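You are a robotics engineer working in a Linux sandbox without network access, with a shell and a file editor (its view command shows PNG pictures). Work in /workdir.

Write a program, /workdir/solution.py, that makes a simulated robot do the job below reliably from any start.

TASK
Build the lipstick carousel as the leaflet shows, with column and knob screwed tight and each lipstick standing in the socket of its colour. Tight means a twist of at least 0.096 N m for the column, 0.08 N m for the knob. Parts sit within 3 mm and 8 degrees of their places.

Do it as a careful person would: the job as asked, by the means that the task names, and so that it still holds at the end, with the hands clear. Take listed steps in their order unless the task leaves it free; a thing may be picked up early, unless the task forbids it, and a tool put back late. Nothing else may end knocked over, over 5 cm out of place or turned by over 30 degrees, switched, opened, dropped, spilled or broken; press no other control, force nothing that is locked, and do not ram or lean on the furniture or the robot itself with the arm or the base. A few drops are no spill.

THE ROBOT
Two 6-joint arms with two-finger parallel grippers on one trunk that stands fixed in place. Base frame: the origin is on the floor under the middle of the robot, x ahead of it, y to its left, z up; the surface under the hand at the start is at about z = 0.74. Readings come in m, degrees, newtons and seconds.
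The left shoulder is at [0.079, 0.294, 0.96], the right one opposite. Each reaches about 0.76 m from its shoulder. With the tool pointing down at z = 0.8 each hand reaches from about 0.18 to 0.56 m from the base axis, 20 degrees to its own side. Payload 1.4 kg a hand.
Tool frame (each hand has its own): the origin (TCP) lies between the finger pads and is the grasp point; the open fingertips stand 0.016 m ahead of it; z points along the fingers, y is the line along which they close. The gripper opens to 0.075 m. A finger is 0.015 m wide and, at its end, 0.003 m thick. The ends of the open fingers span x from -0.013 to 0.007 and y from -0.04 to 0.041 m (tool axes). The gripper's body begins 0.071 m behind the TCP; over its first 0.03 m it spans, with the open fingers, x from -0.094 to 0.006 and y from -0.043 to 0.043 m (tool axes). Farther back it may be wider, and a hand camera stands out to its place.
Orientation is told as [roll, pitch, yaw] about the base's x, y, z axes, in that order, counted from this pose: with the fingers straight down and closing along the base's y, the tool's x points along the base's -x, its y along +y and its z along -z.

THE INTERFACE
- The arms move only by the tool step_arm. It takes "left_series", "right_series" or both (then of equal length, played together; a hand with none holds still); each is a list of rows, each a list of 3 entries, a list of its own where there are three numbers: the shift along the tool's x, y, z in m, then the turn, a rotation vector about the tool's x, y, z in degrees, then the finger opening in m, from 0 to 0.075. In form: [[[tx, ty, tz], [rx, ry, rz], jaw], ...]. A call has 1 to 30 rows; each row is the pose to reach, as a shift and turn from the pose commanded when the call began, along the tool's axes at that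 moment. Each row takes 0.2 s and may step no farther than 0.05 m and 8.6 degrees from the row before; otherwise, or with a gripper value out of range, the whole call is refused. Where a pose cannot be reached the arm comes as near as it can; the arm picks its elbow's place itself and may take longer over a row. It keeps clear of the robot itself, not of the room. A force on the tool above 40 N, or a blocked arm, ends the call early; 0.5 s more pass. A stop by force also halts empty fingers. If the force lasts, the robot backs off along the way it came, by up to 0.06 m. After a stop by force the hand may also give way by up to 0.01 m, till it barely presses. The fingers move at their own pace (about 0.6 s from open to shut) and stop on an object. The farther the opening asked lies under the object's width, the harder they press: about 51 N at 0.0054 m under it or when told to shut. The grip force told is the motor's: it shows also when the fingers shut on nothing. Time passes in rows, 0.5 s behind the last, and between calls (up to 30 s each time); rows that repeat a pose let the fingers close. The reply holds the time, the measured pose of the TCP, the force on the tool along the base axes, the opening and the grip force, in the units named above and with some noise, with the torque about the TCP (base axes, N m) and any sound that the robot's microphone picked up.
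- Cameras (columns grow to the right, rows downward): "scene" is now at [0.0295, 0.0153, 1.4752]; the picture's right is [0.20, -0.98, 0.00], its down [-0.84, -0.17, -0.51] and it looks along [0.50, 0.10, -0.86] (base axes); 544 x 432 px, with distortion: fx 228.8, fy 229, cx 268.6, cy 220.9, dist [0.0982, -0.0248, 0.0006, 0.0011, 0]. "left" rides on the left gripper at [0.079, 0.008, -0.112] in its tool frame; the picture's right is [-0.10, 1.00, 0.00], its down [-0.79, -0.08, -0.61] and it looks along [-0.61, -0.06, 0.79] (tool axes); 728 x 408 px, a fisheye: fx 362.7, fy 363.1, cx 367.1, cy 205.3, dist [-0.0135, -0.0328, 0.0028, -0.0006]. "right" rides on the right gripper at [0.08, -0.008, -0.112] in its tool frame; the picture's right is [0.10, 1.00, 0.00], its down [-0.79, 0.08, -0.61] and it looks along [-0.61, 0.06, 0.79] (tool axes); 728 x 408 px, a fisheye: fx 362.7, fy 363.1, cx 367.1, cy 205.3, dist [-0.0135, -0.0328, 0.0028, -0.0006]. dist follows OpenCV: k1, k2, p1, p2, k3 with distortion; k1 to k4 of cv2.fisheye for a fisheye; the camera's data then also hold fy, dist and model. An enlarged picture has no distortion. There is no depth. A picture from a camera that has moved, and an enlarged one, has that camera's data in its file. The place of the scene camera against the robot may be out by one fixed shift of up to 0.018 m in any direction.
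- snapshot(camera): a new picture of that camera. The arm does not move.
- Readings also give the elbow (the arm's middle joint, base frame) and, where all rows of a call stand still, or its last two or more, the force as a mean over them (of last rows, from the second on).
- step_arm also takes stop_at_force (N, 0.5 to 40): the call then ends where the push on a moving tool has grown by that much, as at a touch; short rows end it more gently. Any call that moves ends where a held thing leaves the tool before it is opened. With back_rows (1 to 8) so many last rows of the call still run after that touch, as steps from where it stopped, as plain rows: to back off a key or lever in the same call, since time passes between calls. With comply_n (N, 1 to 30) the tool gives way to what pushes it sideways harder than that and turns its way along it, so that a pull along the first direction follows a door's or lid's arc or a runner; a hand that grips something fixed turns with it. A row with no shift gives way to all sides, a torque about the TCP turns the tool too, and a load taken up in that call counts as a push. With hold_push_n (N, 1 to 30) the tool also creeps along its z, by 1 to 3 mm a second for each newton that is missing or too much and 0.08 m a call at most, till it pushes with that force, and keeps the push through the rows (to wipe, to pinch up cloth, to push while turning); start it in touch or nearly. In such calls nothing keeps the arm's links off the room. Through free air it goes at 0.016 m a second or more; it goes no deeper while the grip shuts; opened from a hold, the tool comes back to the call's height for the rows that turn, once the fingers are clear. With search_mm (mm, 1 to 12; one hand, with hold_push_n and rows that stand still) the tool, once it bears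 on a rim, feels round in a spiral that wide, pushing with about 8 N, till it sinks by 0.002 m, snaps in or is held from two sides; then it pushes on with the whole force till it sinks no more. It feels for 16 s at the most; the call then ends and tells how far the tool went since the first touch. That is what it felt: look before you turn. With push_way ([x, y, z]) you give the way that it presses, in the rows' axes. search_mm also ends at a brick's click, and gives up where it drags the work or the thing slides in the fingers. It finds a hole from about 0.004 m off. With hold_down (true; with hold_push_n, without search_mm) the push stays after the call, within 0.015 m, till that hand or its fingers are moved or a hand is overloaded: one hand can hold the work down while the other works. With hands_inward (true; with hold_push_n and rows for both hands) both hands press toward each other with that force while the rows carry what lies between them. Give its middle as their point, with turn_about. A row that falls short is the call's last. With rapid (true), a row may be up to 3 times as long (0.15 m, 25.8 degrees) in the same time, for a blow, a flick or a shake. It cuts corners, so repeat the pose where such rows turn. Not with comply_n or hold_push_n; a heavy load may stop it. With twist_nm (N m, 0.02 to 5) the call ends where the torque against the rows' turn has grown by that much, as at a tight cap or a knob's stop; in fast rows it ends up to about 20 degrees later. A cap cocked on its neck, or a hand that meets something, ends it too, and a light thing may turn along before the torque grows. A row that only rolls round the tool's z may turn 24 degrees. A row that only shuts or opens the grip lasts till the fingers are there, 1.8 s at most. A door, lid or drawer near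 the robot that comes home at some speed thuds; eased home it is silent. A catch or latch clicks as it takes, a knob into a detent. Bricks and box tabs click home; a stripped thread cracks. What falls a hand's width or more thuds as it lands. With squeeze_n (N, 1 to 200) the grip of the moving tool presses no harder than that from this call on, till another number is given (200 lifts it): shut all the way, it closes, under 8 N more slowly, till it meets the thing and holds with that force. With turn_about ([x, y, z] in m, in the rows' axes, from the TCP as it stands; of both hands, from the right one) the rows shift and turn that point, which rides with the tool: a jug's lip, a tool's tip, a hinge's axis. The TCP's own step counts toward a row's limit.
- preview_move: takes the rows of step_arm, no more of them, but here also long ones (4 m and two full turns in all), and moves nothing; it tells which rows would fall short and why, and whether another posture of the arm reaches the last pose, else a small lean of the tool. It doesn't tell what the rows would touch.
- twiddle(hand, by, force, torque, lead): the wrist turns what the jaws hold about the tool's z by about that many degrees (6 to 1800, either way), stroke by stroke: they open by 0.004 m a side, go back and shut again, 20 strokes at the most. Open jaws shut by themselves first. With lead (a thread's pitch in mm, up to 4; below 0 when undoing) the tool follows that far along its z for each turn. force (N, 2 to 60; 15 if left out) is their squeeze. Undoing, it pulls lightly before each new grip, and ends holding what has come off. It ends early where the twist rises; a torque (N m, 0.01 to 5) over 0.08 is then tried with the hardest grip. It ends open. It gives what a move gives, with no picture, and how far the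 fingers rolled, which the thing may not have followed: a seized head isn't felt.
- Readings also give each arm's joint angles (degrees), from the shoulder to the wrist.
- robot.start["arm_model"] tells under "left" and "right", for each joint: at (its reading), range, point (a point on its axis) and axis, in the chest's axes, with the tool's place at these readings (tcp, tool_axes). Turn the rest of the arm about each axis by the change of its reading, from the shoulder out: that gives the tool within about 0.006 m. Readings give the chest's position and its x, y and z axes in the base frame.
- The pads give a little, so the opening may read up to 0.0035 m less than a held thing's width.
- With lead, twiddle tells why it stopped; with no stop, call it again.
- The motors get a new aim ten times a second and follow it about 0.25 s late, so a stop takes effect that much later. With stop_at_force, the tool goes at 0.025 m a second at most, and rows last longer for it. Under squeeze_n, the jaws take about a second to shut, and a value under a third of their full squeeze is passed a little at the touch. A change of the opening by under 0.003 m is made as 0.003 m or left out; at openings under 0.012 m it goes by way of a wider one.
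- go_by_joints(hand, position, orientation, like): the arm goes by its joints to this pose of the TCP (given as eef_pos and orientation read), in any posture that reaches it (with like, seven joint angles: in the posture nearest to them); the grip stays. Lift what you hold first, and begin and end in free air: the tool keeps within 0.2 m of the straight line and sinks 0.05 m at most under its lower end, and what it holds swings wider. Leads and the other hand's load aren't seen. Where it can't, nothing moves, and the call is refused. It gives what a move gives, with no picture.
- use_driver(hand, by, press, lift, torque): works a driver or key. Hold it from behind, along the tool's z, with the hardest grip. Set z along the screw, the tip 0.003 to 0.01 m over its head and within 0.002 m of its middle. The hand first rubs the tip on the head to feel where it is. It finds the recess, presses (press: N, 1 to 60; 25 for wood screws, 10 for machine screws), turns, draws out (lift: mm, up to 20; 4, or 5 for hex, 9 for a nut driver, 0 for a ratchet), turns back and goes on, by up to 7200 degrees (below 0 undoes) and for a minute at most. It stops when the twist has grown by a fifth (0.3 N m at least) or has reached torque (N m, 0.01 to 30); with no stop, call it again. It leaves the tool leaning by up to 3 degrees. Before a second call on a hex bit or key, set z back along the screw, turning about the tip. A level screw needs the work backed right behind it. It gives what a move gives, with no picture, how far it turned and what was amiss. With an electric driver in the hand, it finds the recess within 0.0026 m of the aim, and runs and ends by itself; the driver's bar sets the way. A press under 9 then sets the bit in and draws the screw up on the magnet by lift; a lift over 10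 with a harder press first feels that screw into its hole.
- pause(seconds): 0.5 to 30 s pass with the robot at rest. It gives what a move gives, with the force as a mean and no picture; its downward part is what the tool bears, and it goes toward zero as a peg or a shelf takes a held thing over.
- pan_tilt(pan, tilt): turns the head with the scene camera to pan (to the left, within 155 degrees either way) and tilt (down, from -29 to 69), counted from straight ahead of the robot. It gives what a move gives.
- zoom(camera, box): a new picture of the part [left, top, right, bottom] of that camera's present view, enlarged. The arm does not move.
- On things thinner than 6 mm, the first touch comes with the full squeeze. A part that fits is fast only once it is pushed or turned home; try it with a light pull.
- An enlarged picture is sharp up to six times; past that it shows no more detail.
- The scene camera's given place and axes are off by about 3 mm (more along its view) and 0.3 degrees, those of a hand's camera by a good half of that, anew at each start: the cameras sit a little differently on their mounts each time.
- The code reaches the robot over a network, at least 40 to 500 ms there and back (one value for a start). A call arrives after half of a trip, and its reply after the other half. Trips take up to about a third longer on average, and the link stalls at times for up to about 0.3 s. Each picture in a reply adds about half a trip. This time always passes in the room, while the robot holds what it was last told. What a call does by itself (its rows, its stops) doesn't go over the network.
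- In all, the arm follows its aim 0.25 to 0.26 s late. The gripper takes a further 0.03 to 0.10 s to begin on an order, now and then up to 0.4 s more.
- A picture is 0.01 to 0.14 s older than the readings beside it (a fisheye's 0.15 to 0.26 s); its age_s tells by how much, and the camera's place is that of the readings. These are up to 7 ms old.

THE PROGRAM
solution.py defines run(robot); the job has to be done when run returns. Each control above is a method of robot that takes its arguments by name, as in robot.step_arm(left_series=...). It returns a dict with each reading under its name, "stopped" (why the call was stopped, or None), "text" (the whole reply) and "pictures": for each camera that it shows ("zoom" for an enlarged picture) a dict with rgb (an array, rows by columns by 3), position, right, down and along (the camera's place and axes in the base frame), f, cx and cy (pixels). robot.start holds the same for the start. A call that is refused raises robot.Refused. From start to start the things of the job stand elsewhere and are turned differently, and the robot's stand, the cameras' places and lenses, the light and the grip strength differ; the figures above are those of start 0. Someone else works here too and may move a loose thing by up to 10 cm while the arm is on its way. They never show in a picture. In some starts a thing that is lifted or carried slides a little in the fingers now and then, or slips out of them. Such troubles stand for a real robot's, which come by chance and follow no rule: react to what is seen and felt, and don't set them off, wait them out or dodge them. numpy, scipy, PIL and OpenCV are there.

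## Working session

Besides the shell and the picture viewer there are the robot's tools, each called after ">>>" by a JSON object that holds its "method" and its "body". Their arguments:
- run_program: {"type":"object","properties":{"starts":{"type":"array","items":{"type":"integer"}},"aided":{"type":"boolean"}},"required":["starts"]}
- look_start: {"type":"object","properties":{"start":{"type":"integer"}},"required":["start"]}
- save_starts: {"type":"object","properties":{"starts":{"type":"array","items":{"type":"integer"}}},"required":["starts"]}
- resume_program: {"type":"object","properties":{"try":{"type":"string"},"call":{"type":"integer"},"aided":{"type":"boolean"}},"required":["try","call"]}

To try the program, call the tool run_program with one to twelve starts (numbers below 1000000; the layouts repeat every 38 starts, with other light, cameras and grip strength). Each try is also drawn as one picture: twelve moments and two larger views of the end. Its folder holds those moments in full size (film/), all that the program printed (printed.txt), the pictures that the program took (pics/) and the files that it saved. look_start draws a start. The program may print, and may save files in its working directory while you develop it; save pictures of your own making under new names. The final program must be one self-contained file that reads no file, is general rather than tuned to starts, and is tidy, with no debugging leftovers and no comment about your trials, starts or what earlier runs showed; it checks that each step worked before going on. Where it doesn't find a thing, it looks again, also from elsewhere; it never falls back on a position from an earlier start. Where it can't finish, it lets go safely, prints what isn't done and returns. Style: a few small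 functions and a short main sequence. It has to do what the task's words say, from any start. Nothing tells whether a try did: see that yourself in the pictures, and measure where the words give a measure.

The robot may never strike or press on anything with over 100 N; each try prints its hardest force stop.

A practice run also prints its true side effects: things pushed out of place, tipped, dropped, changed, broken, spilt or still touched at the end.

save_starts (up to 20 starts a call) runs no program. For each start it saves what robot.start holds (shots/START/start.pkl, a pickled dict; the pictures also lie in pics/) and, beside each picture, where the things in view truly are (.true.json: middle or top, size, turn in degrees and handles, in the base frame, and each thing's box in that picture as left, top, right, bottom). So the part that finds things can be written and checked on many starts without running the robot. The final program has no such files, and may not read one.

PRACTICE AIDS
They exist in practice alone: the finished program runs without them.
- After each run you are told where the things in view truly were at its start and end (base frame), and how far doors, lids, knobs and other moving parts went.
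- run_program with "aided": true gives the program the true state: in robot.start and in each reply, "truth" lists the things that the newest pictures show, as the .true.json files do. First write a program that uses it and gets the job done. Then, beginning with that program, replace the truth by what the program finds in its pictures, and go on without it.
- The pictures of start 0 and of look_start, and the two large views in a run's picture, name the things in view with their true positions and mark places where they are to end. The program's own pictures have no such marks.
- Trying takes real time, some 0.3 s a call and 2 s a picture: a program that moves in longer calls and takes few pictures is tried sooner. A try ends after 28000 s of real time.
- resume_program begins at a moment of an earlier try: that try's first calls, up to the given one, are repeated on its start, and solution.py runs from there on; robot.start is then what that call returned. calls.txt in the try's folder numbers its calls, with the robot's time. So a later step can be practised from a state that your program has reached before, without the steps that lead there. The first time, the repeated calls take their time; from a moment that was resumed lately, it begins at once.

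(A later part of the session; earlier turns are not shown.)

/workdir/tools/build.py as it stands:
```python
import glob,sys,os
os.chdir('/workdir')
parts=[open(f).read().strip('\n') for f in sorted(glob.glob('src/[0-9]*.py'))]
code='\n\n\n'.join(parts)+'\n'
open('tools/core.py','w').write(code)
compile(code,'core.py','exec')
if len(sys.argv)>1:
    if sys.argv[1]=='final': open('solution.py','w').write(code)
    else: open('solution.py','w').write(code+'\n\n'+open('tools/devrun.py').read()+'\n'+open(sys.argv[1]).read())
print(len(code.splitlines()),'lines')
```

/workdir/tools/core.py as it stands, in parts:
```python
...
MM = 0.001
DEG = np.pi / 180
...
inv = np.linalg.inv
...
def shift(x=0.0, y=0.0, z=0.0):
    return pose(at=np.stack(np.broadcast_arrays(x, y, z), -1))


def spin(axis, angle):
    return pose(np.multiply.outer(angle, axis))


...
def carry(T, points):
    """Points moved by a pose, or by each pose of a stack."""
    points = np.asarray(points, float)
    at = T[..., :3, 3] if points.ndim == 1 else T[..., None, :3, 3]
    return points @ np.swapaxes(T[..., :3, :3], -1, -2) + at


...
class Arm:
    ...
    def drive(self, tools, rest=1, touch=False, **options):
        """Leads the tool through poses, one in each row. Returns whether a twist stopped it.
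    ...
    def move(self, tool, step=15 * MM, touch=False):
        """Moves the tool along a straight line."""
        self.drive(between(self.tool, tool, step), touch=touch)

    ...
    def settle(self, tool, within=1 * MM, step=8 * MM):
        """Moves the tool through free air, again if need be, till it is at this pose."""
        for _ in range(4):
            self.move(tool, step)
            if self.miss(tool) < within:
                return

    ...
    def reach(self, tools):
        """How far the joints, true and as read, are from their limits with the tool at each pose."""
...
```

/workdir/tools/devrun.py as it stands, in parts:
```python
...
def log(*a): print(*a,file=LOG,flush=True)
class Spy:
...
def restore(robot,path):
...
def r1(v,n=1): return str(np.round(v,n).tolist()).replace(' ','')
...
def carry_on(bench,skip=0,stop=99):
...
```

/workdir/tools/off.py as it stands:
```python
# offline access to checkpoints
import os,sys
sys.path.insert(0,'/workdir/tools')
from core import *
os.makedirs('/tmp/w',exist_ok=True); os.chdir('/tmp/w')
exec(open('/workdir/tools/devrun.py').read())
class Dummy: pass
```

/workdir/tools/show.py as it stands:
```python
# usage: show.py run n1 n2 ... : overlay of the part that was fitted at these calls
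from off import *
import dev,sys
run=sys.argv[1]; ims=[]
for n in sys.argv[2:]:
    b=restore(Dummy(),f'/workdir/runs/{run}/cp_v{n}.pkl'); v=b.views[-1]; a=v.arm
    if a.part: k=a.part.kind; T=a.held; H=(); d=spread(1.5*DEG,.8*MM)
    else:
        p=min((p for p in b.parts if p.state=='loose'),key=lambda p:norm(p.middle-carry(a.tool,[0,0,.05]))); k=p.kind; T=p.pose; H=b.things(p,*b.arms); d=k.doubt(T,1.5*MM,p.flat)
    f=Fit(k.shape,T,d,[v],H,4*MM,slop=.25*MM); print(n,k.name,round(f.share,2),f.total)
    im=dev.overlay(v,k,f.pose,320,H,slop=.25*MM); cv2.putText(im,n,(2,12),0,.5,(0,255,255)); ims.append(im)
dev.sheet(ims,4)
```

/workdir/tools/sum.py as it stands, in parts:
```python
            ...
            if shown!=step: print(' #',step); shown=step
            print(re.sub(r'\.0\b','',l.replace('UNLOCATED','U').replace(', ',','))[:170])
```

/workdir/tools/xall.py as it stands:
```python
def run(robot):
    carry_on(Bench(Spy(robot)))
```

>>> {"method": "run_program", "body": {"starts": [0,1,2,3], "aided": true}}

```text
start 0: the program ran to its end; ended at 1468 s after 610 calls; force stops 0; side effects: none; picture: runs/025_start0/film.png
truly, at the start (base frame, m): bearing ring middle [0.535, 0.135, 0.754], turned -80.0 degrees; lower tier middle [0.428, 0.431, 0.767], turned -25.0 degrees; divider middle [0.478, 0.268, 0.782], turned 0.0 degrees; divider middle [0.478, 0.238, 0.782], turned 0.0 degrees; divider middle [0.478, 0.208, 0.782], turned 0.0 degrees; divider middle [0.478, 0.178, 0.782], turned 0.0 degrees; upper tier middle [0.515, -0.241, 0.764], turned 117.0 degrees; lipstick middle [0.377, -0.006, 0.788], turned -14.0 degrees; lipstick middle [0.571, 0.204, 0.75], turned -91.0 degrees; lipstick middle [0.349, -0.188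, 0.788], turned 6.0 degrees; lipstick middle [0.412, 0.291, 0.788], turned -166.0 degrees; lipstick middle [0.576, -0.066, 0.75], turned -92.0 degrees; column middle [0.389, 0.181, 0.764], turned 48.0 degrees; knob middle [0.359, -0.072, 0.766], turned 25.0 degrees; carousel foot middle [0.43, 0.09, 0.785], turned -90.0 degrees; carousel board middle [0.43, 0.09, 0.752], turned -90.0 degrees
truly, at the end (base frame, m): lower tier middle [0.43, 0.09, 0.791], turned -161.0 degrees; divider middle [0.475, 0.103, 0.811], turned 19.0 degrees; divider middle [0.448, 0.047, 0.811], turned -71.0 degrees; divider middle [0.413, 0.132, 0.811], turned -71.0 degrees; divider middle [0.388, 0.073, 0.811], turned 19.0 degrees; upper tier middle [0.431, 0.09, 0.87], turned 91.0 degrees; lipstick middle [0.473, 0.09, 0.899], turned 37.0 degrees; lipstick middle [0.443, 0.13, 0.899], turned -79.0 degrees; lipstick middle [0.396, 0.114, 0.899], turned 90.0 degrees; lipstick middle [0.397, 0.064, 0.899], turned -165.0 degrees; lipstick middle [0.445, 0.049, 0.899], turned -68.0 degrees; column middle [0.431, 0.09, 0.851], turned -174.0 degrees; knob middle [0.431, 0.09, 0.897], turned 65.0 degrees; carousel foot middle [0.431, 0.09, 0.785], turned -92.0 degrees; carousel board middle [0.43, 0.09, 0.752], turned -90.0 degrees
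truly, parts that move: bathroom door turns from 0 (shut) to 100 (open) degrees: 0 at the start, 0 to 0 on the way, 0 at the end
trouble 25 the divider does not get into its seat

start 1: the program ran to its end; ended at 2033 s after 758 calls; force stops 0; side effects: none; picture: runs/025_start1/film.png
truly, at the start (base frame, m): bearing ring middle [0.375, 0.17, 0.754], turned 102.0 degrees; lower tier middle [0.538, 0.354, 0.767], turned 13.0 degrees; divider middle [0.528, 0.218, 0.782], turned 0.0 degrees; divider middle [0.528, 0.188, 0.782], turned 0.0 degrees; divider middle [0.528, 0.158, 0.782], turned 0.0 degrees; divider middle [0.528, 0.128, 0.782], turned 0.0 degrees; upper tier middle [0.541, -0.288, 0.764], turned 119.0 degrees; lipstick middle [0.333, -0.041, 0.75], turned 88.0 degrees; lipstick middle [0.618, 0.175, 0.75], turned 90.0 degrees; lipstick middle [0.428, -0.194, 0.788], turned 2.0 degrees; lipstick middle [0.617, 0.121, 0.75], turned -101.0 degrees; lipstick middle [0.568, 0.037, 0.788], turned -105.0 degrees; column middle [0.461, -0.056, 0.765], turned 135.0 degrees; knob middle [0.515, -0.111, 0.766], turned 45.0 degrees; carousel foot middle [0.48, 0.04, 0.785], turned -90.0 degrees; carousel board middle [0.48, 0.04, 0.752], turned -90.0 degrees
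truly, at the end (base frame, m): lower tier middle [0.483, 0.036, 0.791], turned -32.0 degrees; divider middle [0.507, 0.074, 0.811], turned 58.0 degrees; divider middle [0.459, -0.003, 0.811], turned 58.0 degrees; divider middle [0.52, 0.01, 0.811], turned -32.0 degrees; divider middle [0.444, 0.059, 0.811], turned -32.0 degrees; upper tier middle [0.483, 0.035, 0.87], turned 88.0 degrees; lipstick middle [0.525, 0.034, 0.899], turned -89.0 degrees; lipstick middle [0.498, 0.075, 0.899], turned 31.0 degrees; lipstick middle [0.45, 0.061, 0.899], turned 82.0 degrees; lipstick middle [0.448, 0.013, 0.899], turned -61.0 degrees; lipstick middle [0.494, -0.005, 0.899], turned -59.0 degrees; column middle [0.483, 0.036, 0.851], turned 168.0 degrees; knob middle [0.483, 0.036, 0.897], turned 55.0 degrees; carousel foot middle [0.483, 0.036, 0.785], turned -90.0 degrees; carousel board middle [0.481, 0.039, 0.752], turned -90.0 degrees
trouble 25 the divider does not get into its seat

start 2: the program ran to its end; ended at 1943 s after 745 calls; force stops 1, the hardest at 49 N; side effects: none; picture: runs/025_start2/film.png
truly, at the start (base frame, m): bearing ring middle [0.345, 0.178, 0.756], turned 113.0 degrees; lower tier middle [0.345, 0.36, 0.767], turned 58.0 degrees; divider middle [0.428, 0.218, 0.782], turned 0.0 degrees; divider middle [0.428, 0.188, 0.782], turned 0.0 degrees; divider middle [0.428, 0.158, 0.782], turned 0.0 degrees; divider middle [0.428, 0.128, 0.782], turned 0.0 degrees; upper tier middle [0.489, -0.28, 0.763], turned -44.0 degrees; lipstick middle [0.231, 0.077, 0.75], turned 93.0 degrees; lipstick middle [0.469, -0.021, 0.788], turned 167.0 degrees; lipstick middle [0.255, -0.161, 0.776], turned 131.0 degrees; lipstick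 middle [0.516, -0.098, 0.75], turned -90.0 degrees; lipstick middle [0.385, -0.155, 0.788], turned -32.0 degrees; column middle [0.295, -0.083, 0.764], turned 3.0 degrees; knob middle [0.335, -0.131, 0.766], turned -178.0 degrees; carousel foot middle [0.38, 0.04, 0.785], turned -90.0 degrees; carousel board middle [0.38, 0.04, 0.752], turned -90.0 degrees
truly, at the end (base frame, m): lower tier middle [0.382, 0.041, 0.791], turned -161.0 degrees; divider middle [0.395, -0.008, 0.816], turned -84.0 degrees; divider middle [0.339, 0.024, 0.811], turned 19.0 degrees; divider middle [0.367, 0.084, 0.811], turned -71.0 degrees; upper tier middle [0.381, 0.041, 0.87], turned 22.0 degrees; lipstick middle [0.398, 0.002, 0.899], turned -122.0 degrees; lipstick middle [0.423, 0.044, 0.899], turned -143.0 degrees; lipstick middle [0.392, 0.081, 0.899], turned 134.0 degrees; lipstick middle [0.345, 0.063, 0.899], turned -46.0 degrees; lipstick middle [0.349, 0.014, 0.899], turned 42.0 degrees; column middle [0.382, 0.041, 0.851], turned -74.0 degrees; knob middle [0.382, 0.041, 0.897], turned -136.0 degrees; carousel foot middle [0.382, 0.041, 0.785], turned -91.0 degrees; carousel board middle [0.38, 0.04, 0.752], turned -90.0 degrees
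truly, parts that move: bathroom door turns from 0 (shut) to 100 (open) degrees: 0 at the start, 0 to 0 on the way, 0 at the end
trouble 25 the divider does not get into its seat

start 3: the program ran to its end; ended at 1600 s after 643 calls; force stops 0; side effects: none; picture: runs/025_start3/film.png
truly, at the start (base frame, m): bearing ring middle [0.283, 0.253, 0.756], turned -141.0 degrees; lower tier middle [0.43, 0.462, 0.767], turned 106.0 degrees; divider middle [0.428, 0.318, 0.782], turned 0.0 degrees; divider middle [0.428, 0.288, 0.782], turned 0.0 degrees; divider middle [0.428, 0.258, 0.782], turned 0.0 degrees; divider middle [0.428, 0.228, 0.782], turned 0.0 degrees; upper tier middle [0.413, -0.179, 0.764], turned -54.0 degrees; lipstick middle [0.362, -0.024, 0.788], turned -8.0 degrees; lipstick middle [0.287, -0.016, 0.788], turned -167.0 degrees; lipstick middle [0.269, -0.134, 0.776], turned -121.0 degrees; lipstick middle [0.326, -0.007, 0.788], turned -9.0 degrees; lipstick middle [0.409, -0.006, 0.788], turned 1.0 degrees; column middle [0.285, 0.032, 0.764], turned -58.0 degrees; knob middle [0.411, -0.055, 0.766], turned 96.0 degrees; carousel foot middle [0.38, 0.14, 0.785], turned -90.0 degrees; carousel board middle [0.38, 0.14, 0.752], turned -90.0 degrees
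truly, at the end (base frame, m): lower tier middle [0.38, 0.14, 0.791], turned -70.0 degrees; divider middle [0.367, 0.184, 0.811], turned -70.0 degrees; divider middle [0.422, 0.156, 0.811], turned 20.0 degrees; divider middle [0.395, 0.097, 0.811], turned -70.0 degrees; divider middle [0.337, 0.125, 0.811], turned 20.0 degrees; upper tier middle [0.413, -0.179, 0.764], turned -54.0 degrees; lipstick middle [0.362, -0.024, 0.788], turned -8.0 degrees; lipstick middle [0.287, -0.016, 0.788], turned -167.0 degrees; lipstick middle [0.269, -0.134, 0.776], turned -121.0 degrees; lipstick middle [0.326, -0.007, 0.788], turned -9.0 degrees; lipstick middle [0.409, -0.006, 0.788], turned 1.0 degrees; column middle [0.331, 0.175, 0.799], turned 33.0 degrees; knob middle [0.411, -0.055, 0.766], turned 96.0 degrees; carousel foot middle [0.38, 0.14, 0.785], turned -90.0 degrees; carousel board middle [0.38, 0.14, 0.752], turned -90.0 degrees
truly, parts that move: bathroom door turns from 0 (shut) to 100 (open) degrees: 0 at the start, 0 to 0 on the way, 0 at the end
trouble 14 the column is not to be found
```

```bash
cd /workdir && python tools/sum.py 025 | cut -c1-200 | head -150
```

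```text
== 025_start0  !! build_in call 609: the divider does  | 20 takes trouble 25 the divider does not get into its seat
 # 
   made room column
 # 10 build_in divider call 81
   enter False [-0.2,-1.4,-0.2,4.8,-3.5,8.5] [ 0.7 -0.7  7.6]
 # 15 screw column call 176
 !! screw call 235: the column is not tight
 # 22 build_in pink lipstick call 453
   part [2.3,5.9,-1,1.2,2.4,-2.9] 0.79/57  ([3.2,0.6,-3.1],6.3,0)
   part [-2,-1.1,0.2,0.2,-2,0.2] 0.93/55  ([2.7,-0.1,-2.8],4.8,0)
 # 25 check_all () call 538
   part [0.4,-0.2,0.4,-0.2,0.1,-0.4] 0.57/95  ([0.2,0.1,-0.4],0.5,6)
   part [8.6,-2.4,-3.9,-4.5,11.7,-1.2] 0.66/122  ([-3.5,6.2,-1.6],9,6)
 !! build_in call 548: the divider does not get into its seat
   part [6.6,8,-0.9,-7.7,2.5,-1] 0.66/105 U ([-3.2,1.4,-1.4],10.4,6)
   part [2.4,-8.1,-1.7,14.2,-1.4,-6.4] 0.77/39  ([6.8,-1.3,-7.8],9.2,6)
 !! take call 559: the divider has moved
   part [5.7,-4.9,-10.1,-13.6,-1.2,-4.9] 0.77/75  ([-10.4,-5,-13.4],16,6)
 !! take call 569: the divider has moved
 !! build_in call 577: the divider does not get into its seat
 !! build_in call 585: the divider does not get into its seat
 !! build_in call 593: the divider does not get into its seat
 !! build_in call 601: the divider does not get into its seat
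 !! build_in call 609: the divider does not get into its seat
== 025_start1  !! build_in call 757: the divider does  | 21 takes trouble 25 the divider does not get into its seat
 # 
   made room column
   made room purple lipstick
   made room brown lipstick
 # 10 build_in divider call 111
   enter False [-0.5,-1.3,-0.1,5.2,0.2,9] [-2.4  1.8  5.2]
 # 12 build_in divider call 151
   part [-0.5,-0.4,-0.8,-0.1,0.2,0] 0.44/80  ([-3.5,0.6,0],0.6,6)
   enter False [-0.1,-0.2,0.2,0,-1,7] [-2.  -1.7  0.3]
   part [0.6,0.7,0.4,0,-0.2,-0.1] 0.53/75  ([-1.1,0.5,-0.2],1,6)
   part [1.5,0.4,0.5,0.1,0.1,1] 0.64/123  ([-1.3,0.4,1],1.5,6)
 # 17 build_in knob call 311
   enter False [-0,-0.1,0.2,0.1,0.5,1.7] [-4.1 -3.6 -0.1]
   enter False [-0.5,-0.3,0,0.8,-2,2.2] [-3.5 -3.3 -0.7]
 # 18 screw knob call 358
 !! screw call 444: the knob is not tight
 !! screw call 493: the knob is not tight
 !! screw call 541: the knob is not tight
 # 25 check_all () call 681
   part [13.4,-5.6,11.5,-1.9,8.7,0.2] 0.52/88  ([1.7,8.2,-0.7],14.5,0)
   part [-14.3,3.5,-3.7,2.6,-17.8,-7.2] 0.89/65 U ([5.9,-2.1,-6.9],1.3,0)
 !! take call 693: the divider has moved
 !! build_in call 703: the divider does not get into its seat
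 !! build_in call 712: the divider does not get into its seat
 !! build_in call 721: the divider does not get into its seat
 !! build_in call 730: the divider does not get into its seat
 !! build_in call 739: the divider does not get into its seat
 !! build_in call 748: the divider does not get into its seat
 !! build_in call 757: the divider does not get into its seat
== 025_start2  !! build_in call 744: the divider does  | 21 takes trouble 25 the divider does not get into its seat
 # 
   made room red lipstick
 # 13 build_in divider call 138
   part [7.1,6.3,27.6,9.1,6.5,-11.8] 0.59/59  ([10.1,3.8,-12.2],9.4,6)
   part [9.3,9.3,0.8,-8.3,8.9,-2] 0.90/73  ([-1.4,4,-0.7],10.2,6)
 !! take call 162: the divider has moved
   part [-2.1,0.9,-0.9,-1.4,-0.2,-0.6] 0.78/79  ([-2.4,4.9,-1.2],9.6,6)
   grip [-0.3,-1.5,-0.5,1.3,-0.1,0] 0.66/44  ([-1,5.6,-1.6],1.5,8)
   enter False [-0.1,-0,-0.2,-2.1,0.1,7.1] [-2.4  2.4 -0.2]
   grip [0.4,-0.2,-0,0.1,0.2,0.2] 0.66/44  ([-1.4,4.7,-1.6],0.3,7)
   enter False [0,-10.4,0,6,2.1,12.8] [ 2.2 -1.1  4.5]
   grip [-0,0.1,0.1,-0.1,-0.1,0] 0.61/44  ([-0.9,4.6,-1.5],0.5,8)
   enter False [-0,0.1,-0.5,-0.7,-0.3,7.9] [-3.   3.5  2. ]
   grip [-0.1,0,0,-0,-0.1,0] 0.70/44  ([-0.7,4.9,-1.4],0.1,7)
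   part [-0.3,1.5,0.4,-0.4,0.2,-0.2] 0.87/79  ([-0.5,0.6,-6.3],1.5,18)
 # 15 screw column call 217
 !! screw call 285: the column is not tight
 # 16 build_in upper tier call 304
   carousel False [-0,0,0] 0.33/183 [-0.3,-0.1] l foot[0,0,33]y-91t0
 # 18 screw knob call 343
 !! screw call 424: the knob is not tight
 !! screw call 465: the knob is not tight
 # 25 check_all () call 644
   part [4.1,6.5,-1.2,-3.2,-9.7,1.3] 0.92/50  ([-0.2,-9,1],7.7,6)
   part [-1.9,0.4,0.9,-3.7,-0.4,0.6] 0.95/42  ([-3.7,-8.4,1.6],7.2,6)
   stopped 660 stopped in row 4 (left hand): the force on the tool passed its limit at 49 N (the readings are from after the stop); the commanded pose is now the measured
 !! take call 660: the left arm was stopped in row 4 (left hand): the force on the tool passed its limit at 49 N (the readings are from after the stop); the commanded pos
 found call 675 [('divide','l','[56,-4,47]',14,0)]
   part [9.6,6.5,2.5,-0.3,8.8,0.4] 0.85/61  ([5.4,4,-0.2],11.5,0)
 !! build_in call 685: the divider does not get into its seat
 !! build_in call 694: the divider does not get into its seat
 !! build_in call 704: the divider does not get into its seat
 !! build_in call 714: the divider does not get into its seat
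 !! build_in call 724: the divider does not get into its seat
 !! build_in call 734: the divider does not get into its seat
 !! build_in call 744: the divider does not get into its seat
== 025_start3  !! build_in call 642: the column is not | 10 takes trouble 14 the column is not to be found
 # 8 build_in bearing ring call 32
   pinch 45.6
 # 12 build_in divider call 105
   enter False [-0.1,-10.3,-0.2,4.1,-1.8,13.4] [ 3.2 -1.4  6.3]
   enter False [-0.5,-10.4,0.1,5.3,-2.3,12.8] [ 2.3 -0.5  6. ]
   enter False [-0.3,-10.2,0.1,3.4,-1.5,13.4] [ 2.7 -1.   5.1]
   enter False [-0.4,-10.3,0.1,6.3,-2.1,13.1] [ 2.5 -1.   6.5]
   enter False [-0.5,-10.2,0.2,4.1,-2.6,12.9] [ 2.8 -0.9  5.5]
   enter False [-0.5,-9.8,0.2,4.7,-2.5,12.4] [ 3.  -1.2  7.4]
 !! put call 140: the divider does not go in
   enter False [0.1,-10,0.1,4,0.9,14.3] [-0.9  0.2  6.9]
   enter False [-0.2,-10.2,0.1,5.1,-0.8,14.3] [-1.  -0.4  6.7]
 # 14 build_in column call 199
   part [2.4,-9.5,12.9,-1.7,4.1,-0.5] 0.69/75 U ([4.1,-10.3,1.9],9.8,27)
 !! see_part call 232: the column is not where it should be
 found call 291 [('column','m','[-10,4,102]',10,0)]
 !! build_in call 291: the column is not to be found
 found call 351 [('column','m','[-10,4,102]',10,0)]
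 !! build_in call 351: the column is not to be found
 found call 409 [('column','m','[-10,4,102]',10,0)]
 !! build_in call 409: the column is not to be found
 found call 466 [('column','m','[-10,4,102]',10,0)]
 !! build_in call 466: the column is not to be found
 found call 527 [('column','m','[-10,4,102]',10,0)]
 !! build_in call 527: the column is not to be found
 found call 585 [('column','m','[-10,4,102]',10,0)]
 !! build_in call 585: the column is not to be found
 found call 642 [('column','m','[-10,4,102]',10,0)]
 !! build_in call 642: the column is not to be found
```

```bash
cd /workdir; P(){ awk -v a="^## $2 " -v b="^## $3 " '$0~a{f=1} $0~b{f=0} f' runs/$1/log.txt | sed 's/\.0\b//g;s/UNLOCATED/U/;s/: the torque.*//;s/, /,/g' | cut -c1-175; }; declare -f P > tools/p.sh; P 025_start3 12 15 | grep -v "found\|not to be"; P 025_start0 15 16;  P 025_start1 17 19
```

```text
## 12 build_in divider call 105 t 258
 take divider left call 105 merit -0 w 3 at [9,0,48] tilts 0 0 from [48,148,0] to [42,16,29] 0
   part [-0,-0,0,0.3,-0.6,-0] 0.85/78  ([0.2,-0.8,0.1],0.1,0)
   grip [0.2,0.2,-0.2,0.1,0.4,0.1] 0.87/60  ([0.8,0.4,0.3],0.4,0)
   enter False [-0.1,-10.3,-0.2,4.1,-1.8,13.4] [ 3.2 -1.4  6.3]
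   grip [0.4,-1.5,0,1.9,0.5,-0.2] 0.97/60  ([1.2,-0.1,-0.1],1.8,0)
   enter False [-0.5,-10.4,0.1,5.3,-2.3,12.8] [ 2.3 -0.5  6. ]
   grip [-0.5,1.4,-0.1,-1.6,-0.6,0] 0.98/60  ([1,-0.4,0.2],1.1,1)
   enter False [-0.3,-10.2,0.1,3.4,-1.5,13.4] [ 2.7 -1.   5.1]
   grip [0.1,-0.7,-0,0.9,0.1,-0.1] 0.95/60  ([0.8,0.4,0.3],1.2,0)
   enter False [-0.4,-10.3,0.1,6.3,-2.1,13.1] [ 2.5 -1.   6.5]
   grip [-0.1,0.7,-0,-0.8,-0.1,-0] 0.98/60  ([1.1,-0.1,-0.1],0.5,1)
   enter False [-0.5,-10.2,0.2,4.1,-2.6,12.9] [ 2.8 -0.9  5.5]
   grip [0.2,-1.2,0.1,1.6,0.3,-0.1] 0.92/62  ([1.4,0.3,-0.4],1.7,0)
   enter False [-0.5,-9.8,0.2,4.7,-2.5,12.4] [ 3.  -1.2  7.4]
 !! put call 140: the divider does not go in
   grip [-0.3,1.1,0.1,-1.5,-0.3,-0.1] 0.93/60  ([1,-0.3,-0.5],1.4,1)
   enter False [0.1,-10,0.1,4,0.9,14.3] [-0.9  0.2  6.9]
   grip [0.4,0.2,-0.1,-0.3,0.4,-0.1] 0.92/60  ([0.5,0.4,-1.1],0.5,1)
   enter False [-0.2,-10.2,0.1,5.1,-0.8,14.3] [-1.  -0.4  6.7]
   grip [-0.2,0.1,0.1,0,-0.2,-0.1] 0.88/60  ([0.9,0,-0.9],0.3,0)
   enter True [0.1,-0.4,-0,-0,-0.9,7.1] [-2.2 -0.1 -0.7]
   let go [0.1,-0.2,0.1,-0.2,0.1,1.1] [-1.4 -0.8  0.4]
   part [0.6,-0.2,-0.1,-0.6,0.5,-0.4] 0.82/82  ([0.4,0.2,-0.4],0.6,0)
 take divider left call 163 merit -0 w 3 at [9,0,48] tilts 1 0 from [47,89,-0] to [42,16,29] 0
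   part [-0.1,0.1,-0.1,-0.1,-0.3,-0.1] 0.78/79  ([0.3,-0.1,-0.4],0.5,0)
   grip [0.1,0.3,-0.3,1.4,0.7,0.6] 1.00/60  ([1,-0.2,-0.7],0.3,0)
   enter True [-0,-0.5,0.1,1.2,-0.4,6] [-0.7 -0.3  0.8]
   let go [0.2,-0.6,0.1,0.8,0.2,1.3] [ 0.2 -1.2  1. ]
   part [-0.4,0.6,-0.1,0,0,0.3] 0.87/82  ([-0.3,-0,0.3],0.7,0)
## 13 build_in divider call 181 t 408
 take divider left call 181 merit -0 w 3 at [11,0,52] tilts 0 0 from [48,177,-0] to [-16,42,29] 0
   part [0,0,-0.2,0.1,0.3,-0] 0.92/76  ([0.2,-0.2,-0.3],0,0)
   grip [0.1,-0.1,-0.3,0.3,-0.4,0.2] 0.90/62  ([0.2,0.1,-0],0.3,0)
   enter True [-0.6,-0.7,-0.1,0.7,-0.5,4.6] [-2.   2.  -1.2]
   let go [-0.7,0.2,-0,-0.3,-1.2,0.9] [0.3 0.2 0.5]
   part [0.1,-0.2,-0.5,0.1,-0.5,0.1] 0.72/78  ([0.2,0.4,0.1],0.2,0)
## 14 build_in column call 199 t 444
 take column left call 199 merit -3.8 w 25 at [-13,0,12] tilts 20 1 from [-58,-85,13] to [-208,420,1] 90
   part [0,-0,0.2,0.4,0.3,0] 0.68/88  ([0.5,0.8,0.7],90,90)
   carousel True [-0.7,-0.1,1.6] 0.73/227 [-0.7,3.2] 
   grip [0.1,1.2,-0.5,0.1,0.2,0.4] 0.67/69  ([-0.6,0.3,1.5],91.1,89)
   let go [-0.3,0.2,0.1,-1,-0.8,1.3] [-0.2 -1.   5.7]
   part [-0,0,-0.1,1,-1.7,0] 0.67/92 U ([1,0.2,0.5],90,90)
 take column left call 214 merit -0.8 w 25 at [-12,0,43] tilts 21 69 from [-207,418,1] to [-1,3,60] 0
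   part [-0,0,0,-0.6,-0.7,0] 0.69/86  ([0.4,-0.5,0.5],90,90)
   carousel False [0,0,0] 0.53/45 [-1.1,3.3] l foot[0,0,33]y-90t0
   grip [0.3,0.3,-0,-0.6,0.7,-1] 0.85/97 U ([-0.2,-1.2,-2],1.6,2)
   enter True [0.6,-0.9,-0.2,2.3,-0.2,3.2] [-1.4 -0.2  2.2]
   let go [-0.4,-1,-0.2,0.9,-2.1,3.2] [-0.5  0.4  2.3]
   part [2.4,-9.5,12.9,-1.7,4.1,-0.5] 0.69/75 U ([4.1,-10.3,1.9],9.8,27)
 take column left call 230 merit -0 w 25 at [-0,0,47] tilts 5 5 from [-3,6,59] to [-1,2,60] 0
 !! see_part call 232: the column is not where it should be
## 15 screw column call 176 t 407
 stroke left 210 deg at [-3,0,52] tilt 7
   stopped 193 stopped in row 17 (left hand)
 !! screw call 235: the column is not tight
 stroke left 210 deg at [-3,0,52] tilt 7
   stopped 260 stopped in row 14 (left hand)
   carousel True [-1.6,1,0.7] 0.69/285 [-0.3,0] l foot[1,1,33]y-92t0
   screwed r tier[0,1,39]y-161t0 r tier[85,-331,12]y117t0 column[1,1,99]y-174t0 knob[-71,-162,14]y25t0 l foot[1,1,33]y-92t0
## 17 build_in knob call 311 t 821
 take knob right call 311 merit -0.2 w 27 at [-5,0,26] tilts 24 24 from [35,-151,0] to [-1,-2,140] 0
   part [-0,0,0,0.1,0.1,0] 0.85/68  ([0.3,0.2,-0.4],0.1,0)
   carousel True [0.2,0.5,2] 0.86/310 [0,-0.4] l foot[0,-1,33]y-90t0
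   grip [-0.3,0.4,-0,-0,-0.1,-0.2] 0.71/62  ([0.3,0.8,0.1],0.4,0)
   rim 1.1 [1.9 1.4 6.5]
   enter False [-0,-0.1,0.2,0.1,0.5,1.7] [-4.1 -3.6 -0.1]
   grip [0.2,0.1,0,-0.5,-0.2,-2] 0.59/64  ([-0.4,0.9,-0],0.2,1)
   rim 1.3 [-6.8 -6.6  2.4]
   enter False [-0.5,-0.3,0,0.8,-2,2.2] [-3.5 -3.3 -0.7]
   carousel True [-0.4,0.8,-1.5] 0.83/315 [0.4,-2.1] l foot[1,-2,33]y-90t0
   grip [-0.9,1.2,-0,-1,-0.8,-1.8] 0.65/62  ([0.6,0.4,0.6],1.7,1)
   rim -1.5 [0.1 1.1 0.4]
   enter True [0,-0.3,0.2,0.7,0.1,-0.6] [-9.6 -6.4 -2.2]
   let go [0.1,-0.1,0.2,0.4,0.5,-0.2] [-3.7 -2.8 -3. ]
   part [0.2,0.4,-0,-0.1,0.6,0.6] 0.84/74  ([-0.4,-0,0.1],0.4,0)
## 18 screw knob call 358 t 906
 stroke left 127.5 deg at [-3,0,18] tilt 27
   stopped 401 stopped in row 8 (left hand)
 !! screw call 444: the knob is not tight
 stroke left 127.5 deg at [-4,0,20] tilt 28
 !! screw call 493: the knob is not tight
 stroke left 127.5 deg at [-4,0,20] tilt 30
   stopped 504 stopped in row 19 (left hand)
 !! screw call 541: the knob is not tight
 stroke left 127.5 deg at [-4,0,20] tilt 30
   stopped 556 stopped in row 3 (left hand)
   screwed r tier[3,-4,39]y-32t0 r tier[3,-5,118]y89t0 column[3,-4,99]y168t0 knob[3,-4,145]y55t0 l foot[3,-4,33]y-90t0
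```

```bash
cd /workdir && export PYTHONPATH=$PYTHONPATH:/workdir/tools OMP_NUM_THREADS=1
cat > tools/x11.py <<'E'
def tip_in(arm, goal, depth, stir):
    def tipped(end, inward, sunk, angle, aside=0.0, roll=0):
        corner = shift(end * (25 - inward) * MM, aside, depth - sunk * MM)
        return goal @ corner @ spin(X,roll*DEG) @ spin(Y, end * angle * DEG) @ shift(-end * 25 * MM) @ arm.grip
    ends = np.array([-1, 1]); end = ends[arm.reach(tipped(ends, 5, 0, 10)).argmax()]
    def where(): return (carry(inv(goal)@arm.held,[end*25*MM,0,0])-[end*20*MM,0,depth])/MM
    for side,press in ((1,2),(-1,2),(1,3.5),(-1,3.5)):
        arm.settle(tipped(end,5,-3,10,side*2.5*MM)); L=[r1(where())]
        for sunk in np.arange(0,6,1.):
            arm.drive([tipped(end,5,sunk,10,side*2.5*MM)],touch=True); L.append(r1(where()))
            if where()[2]+sunk>press-.5: break
        log('side',side,'press',press,'sunk',sunk,*L,arm.force); L=[]
        for y in side*(2.5-np.arange(1,12,1.)):
            arm.drive([tipped(end,5,sunk,10,y*MM)],touch=True); L.append(f'{y}:{r1(where())}')
            if where()[2]+sunk<.6 or side*where()[1]<-3: break
        log('    ',*L,arm.force)
        arm.move(tipped(end,5,-8,10),5*MM)
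    raise SystemExit
def run(robot):
    robot=Spy(robot); bench=restore(robot,'/workdir/runs/025_start3/cp_105.pkl')
    try: carry_on(bench,12)
    except SystemExit: pass
E
python tools/build.py tools/x11.py
```

```text
2033 lines
```

>>> {"method": "resume_program", "body": {"try": "025_start3", "call": 105, "aided": true}}

```text
start 3: the program ran to its end; ended at 355 s after 80 calls; force stops 0; side effects: carousel divider is still touched; picture: runs/026_start3/film.png
truly, at the start (base frame, m): bearing ring middle [0.283, 0.253, 0.756], turned -141.0 degrees; lower tier middle [0.43, 0.462, 0.767], turned 106.0 degrees; divider middle [0.428, 0.318, 0.782], turned 0.0 degrees; divider middle [0.428, 0.288, 0.782], turned 0.0 degrees; divider middle [0.428, 0.258, 0.782], turned 0.0 degrees; divider middle [0.428, 0.228, 0.782], turned 0.0 degrees; upper tier middle [0.413, -0.179, 0.764], turned -54.0 degrees; lipstick middle [0.362, -0.024, 0.788], turned -8.0 degrees; lipstick middle [0.287, -0.016, 0.788], turned -167.0 degrees; lipstick middle [0.269, -0.134, 0.776], turned -121.0 degrees; lipstick middle [0.326, -0.007, 0.788], turned -9.0 degrees; lipstick middle [0.409, -0.006, 0.788], turned 1.0 degrees; column middle [0.285, 0.032, 0.764], turned -58.0 degrees; knob middle [0.411, -0.055, 0.766], turned 96.0 degrees; carousel foot middle [0.38, 0.14, 0.785], turned -90.0 degrees; carousel board middle [0.38, 0.14, 0.752], turned -90.0 degrees
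truly, at the end (base frame, m): lower tier middle [0.379, 0.14, 0.791], turned -70.0 degrees; divider middle [0.428, 0.318, 0.782], turned 0.0 degrees; divider middle [0.421, 0.156, 0.834], turned 20.0 degrees; divider middle [0.394, 0.097, 0.811], turned -70.0 degrees; divider middle [0.337, 0.125, 0.811], turned 20.0 degrees; upper tier middle [0.413, -0.179, 0.764], turned -54.0 degrees; lipstick middle [0.362, -0.024, 0.788], turned -8.0 degrees; lipstick middle [0.287, -0.016, 0.788], turned -167.0 degrees; lipstick middle [0.269, -0.134, 0.776], turned -121.0 degrees; lipstick middle [0.326, -0.007, 0.788], turned -9.0 degrees; lipstick middle [0.409, -0.006, 0.788], turned 1.0 degrees; column middle [0.285, 0.032, 0.764], turned -58.0 degrees; knob middle [0.411, -0.055, 0.766], turned 96.0 degrees; carousel foot middle [0.38, 0.14, 0.785], turned -90.0 degrees; carousel board middle [0.38, 0.14, 0.752], turned -90.0 degrees; carousel leaflet middle [0.629, 0.067, 0.873], turned -90.0 degrees
```

```bash
cd /workdir; cat runs/026*/log.txt | sed 's/\.0\b//g'
```

```text
## 12 build_in divider call 105 t 0
 take divider left call 105 merit -0 w 3 at [13,0,52] tilts 0 0 from [48,148,0] to [42,16,29] 0
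   part [0,-0,-0.4,0.3,-0.4,-0] 0.88/78  ([0.2, -0.6, 0.1], 0, 0)
   grip [-0.1,0.1,-0.3,0.4,0.2,0.2] 0.97/62  ([0.6, 0.4, 0.5], 0, 0)
side 1 press 2 sunk 0 [-0.7,2.2,2.9] [0.1,2.9,1.8] [-0.5 -0.6  0.8]
     1.5:[0,2.9,1.7] 0.5:[-1.1,1.7,1.7] -0.5:[-0.9,-0,1.3] -1.5:[-0.2,-0.5,1.6] -2.5:[-0.9,-1.4,1] -3.5:[-0.5,-2.1,1.2] -4.5:[-0.1,-4.1,1.3] [-2.4  2.1 -0.2]
side -1 press 2 sunk 3 [0.6,-2.5,2.4] [0.3,-2.3,0.2] [0.5,-2.5,-0.9] [0.3,-2.4,-1] [0.2,-2.4,-1.2] [ 4.3 -1.9  7.2]
     -1.5:[0.2,-2.3,-1] -0.5:[0.4,-2.5,-0.9] 0.5:[0.6,-2.3,-0.9] 1.5:[0.6,-2,-1.2] 2.5:[0.7,-1.8,-1.2] 3.5:[0.6,-1.7,-1] 4.5:[0.6,-1.5,-1.1] 5.5:[0.5,-1.4,-1.1] 6.5:[0.7,-1.1,-1.3] 7.5:[0.8,-0.7,-1.3] 8.5:[0.8,-0.4,-1.3] [ 3.1 -2.7  4.1]
side 1 press 3.5 sunk 5 [0.1,2.5,3.2] [-0.9,3.5,-0.6] [-0.9,3.4,-0.8] [-0.9,3.5,-1] [-1,3.5,-1.2] [-1.1,3.6,-1.2] [-1.2,3.6,-1.4] [ 2.8 -0.7  8.9]
     1.5:[-1.6,3.4,-1.4] 0.5:[-1.5,3.1,-1.6] -0.5:[-1.9,2.8,-1.5] -1.5:[-1.9,2.6,-1.4] -2.5:[-1.6,1.9,-1.9] -3.5:[-1.8,1.6,-1.6] -4.5:[-2.2,1.6,-1.4] -5.5:[-2.3,1.3,-1.5] -6.5:[-2.4,1.1,-1.6] -7.5:[-2.7,0.8,-1.8] -8.5:[-2.8,0.7,-1.8] [-0.5  3.6  8.5]
side -1 press 3.5 sunk 5 [-0.1,-2.8,3.8] [0.3,-2.5,0.5] [-0.1,-2.3,-1] [-0.2,-2.2,-1.2] [-0.2,-2.2,-1.2] [-0.4,-2.2,-1.5] [-0.5,-2.2,-1.5] [ 4.  -1.9  9.4]
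     -1.5:[-0.5,-2.2,-1.5] -0.5:[-0.5,-2.1,-1.5] 0.5:[-0.4,-2.2,-1.6] 1.5:[-0.2,-1.7,-1.6] 2.5:[0,-1.5,-1.6] 3.5:[0.1,-1,-1.6] 4.5:[0.2,-0.9,-1.4] 5.5:[0.1,-1,-1.7] 6.5:[0,-0.8,-1.7] 7.5:[0.1,-0.4,-1.8] 8.5:[0.1,2.2,-3] [ 0.2 -1.4  1.8]
```

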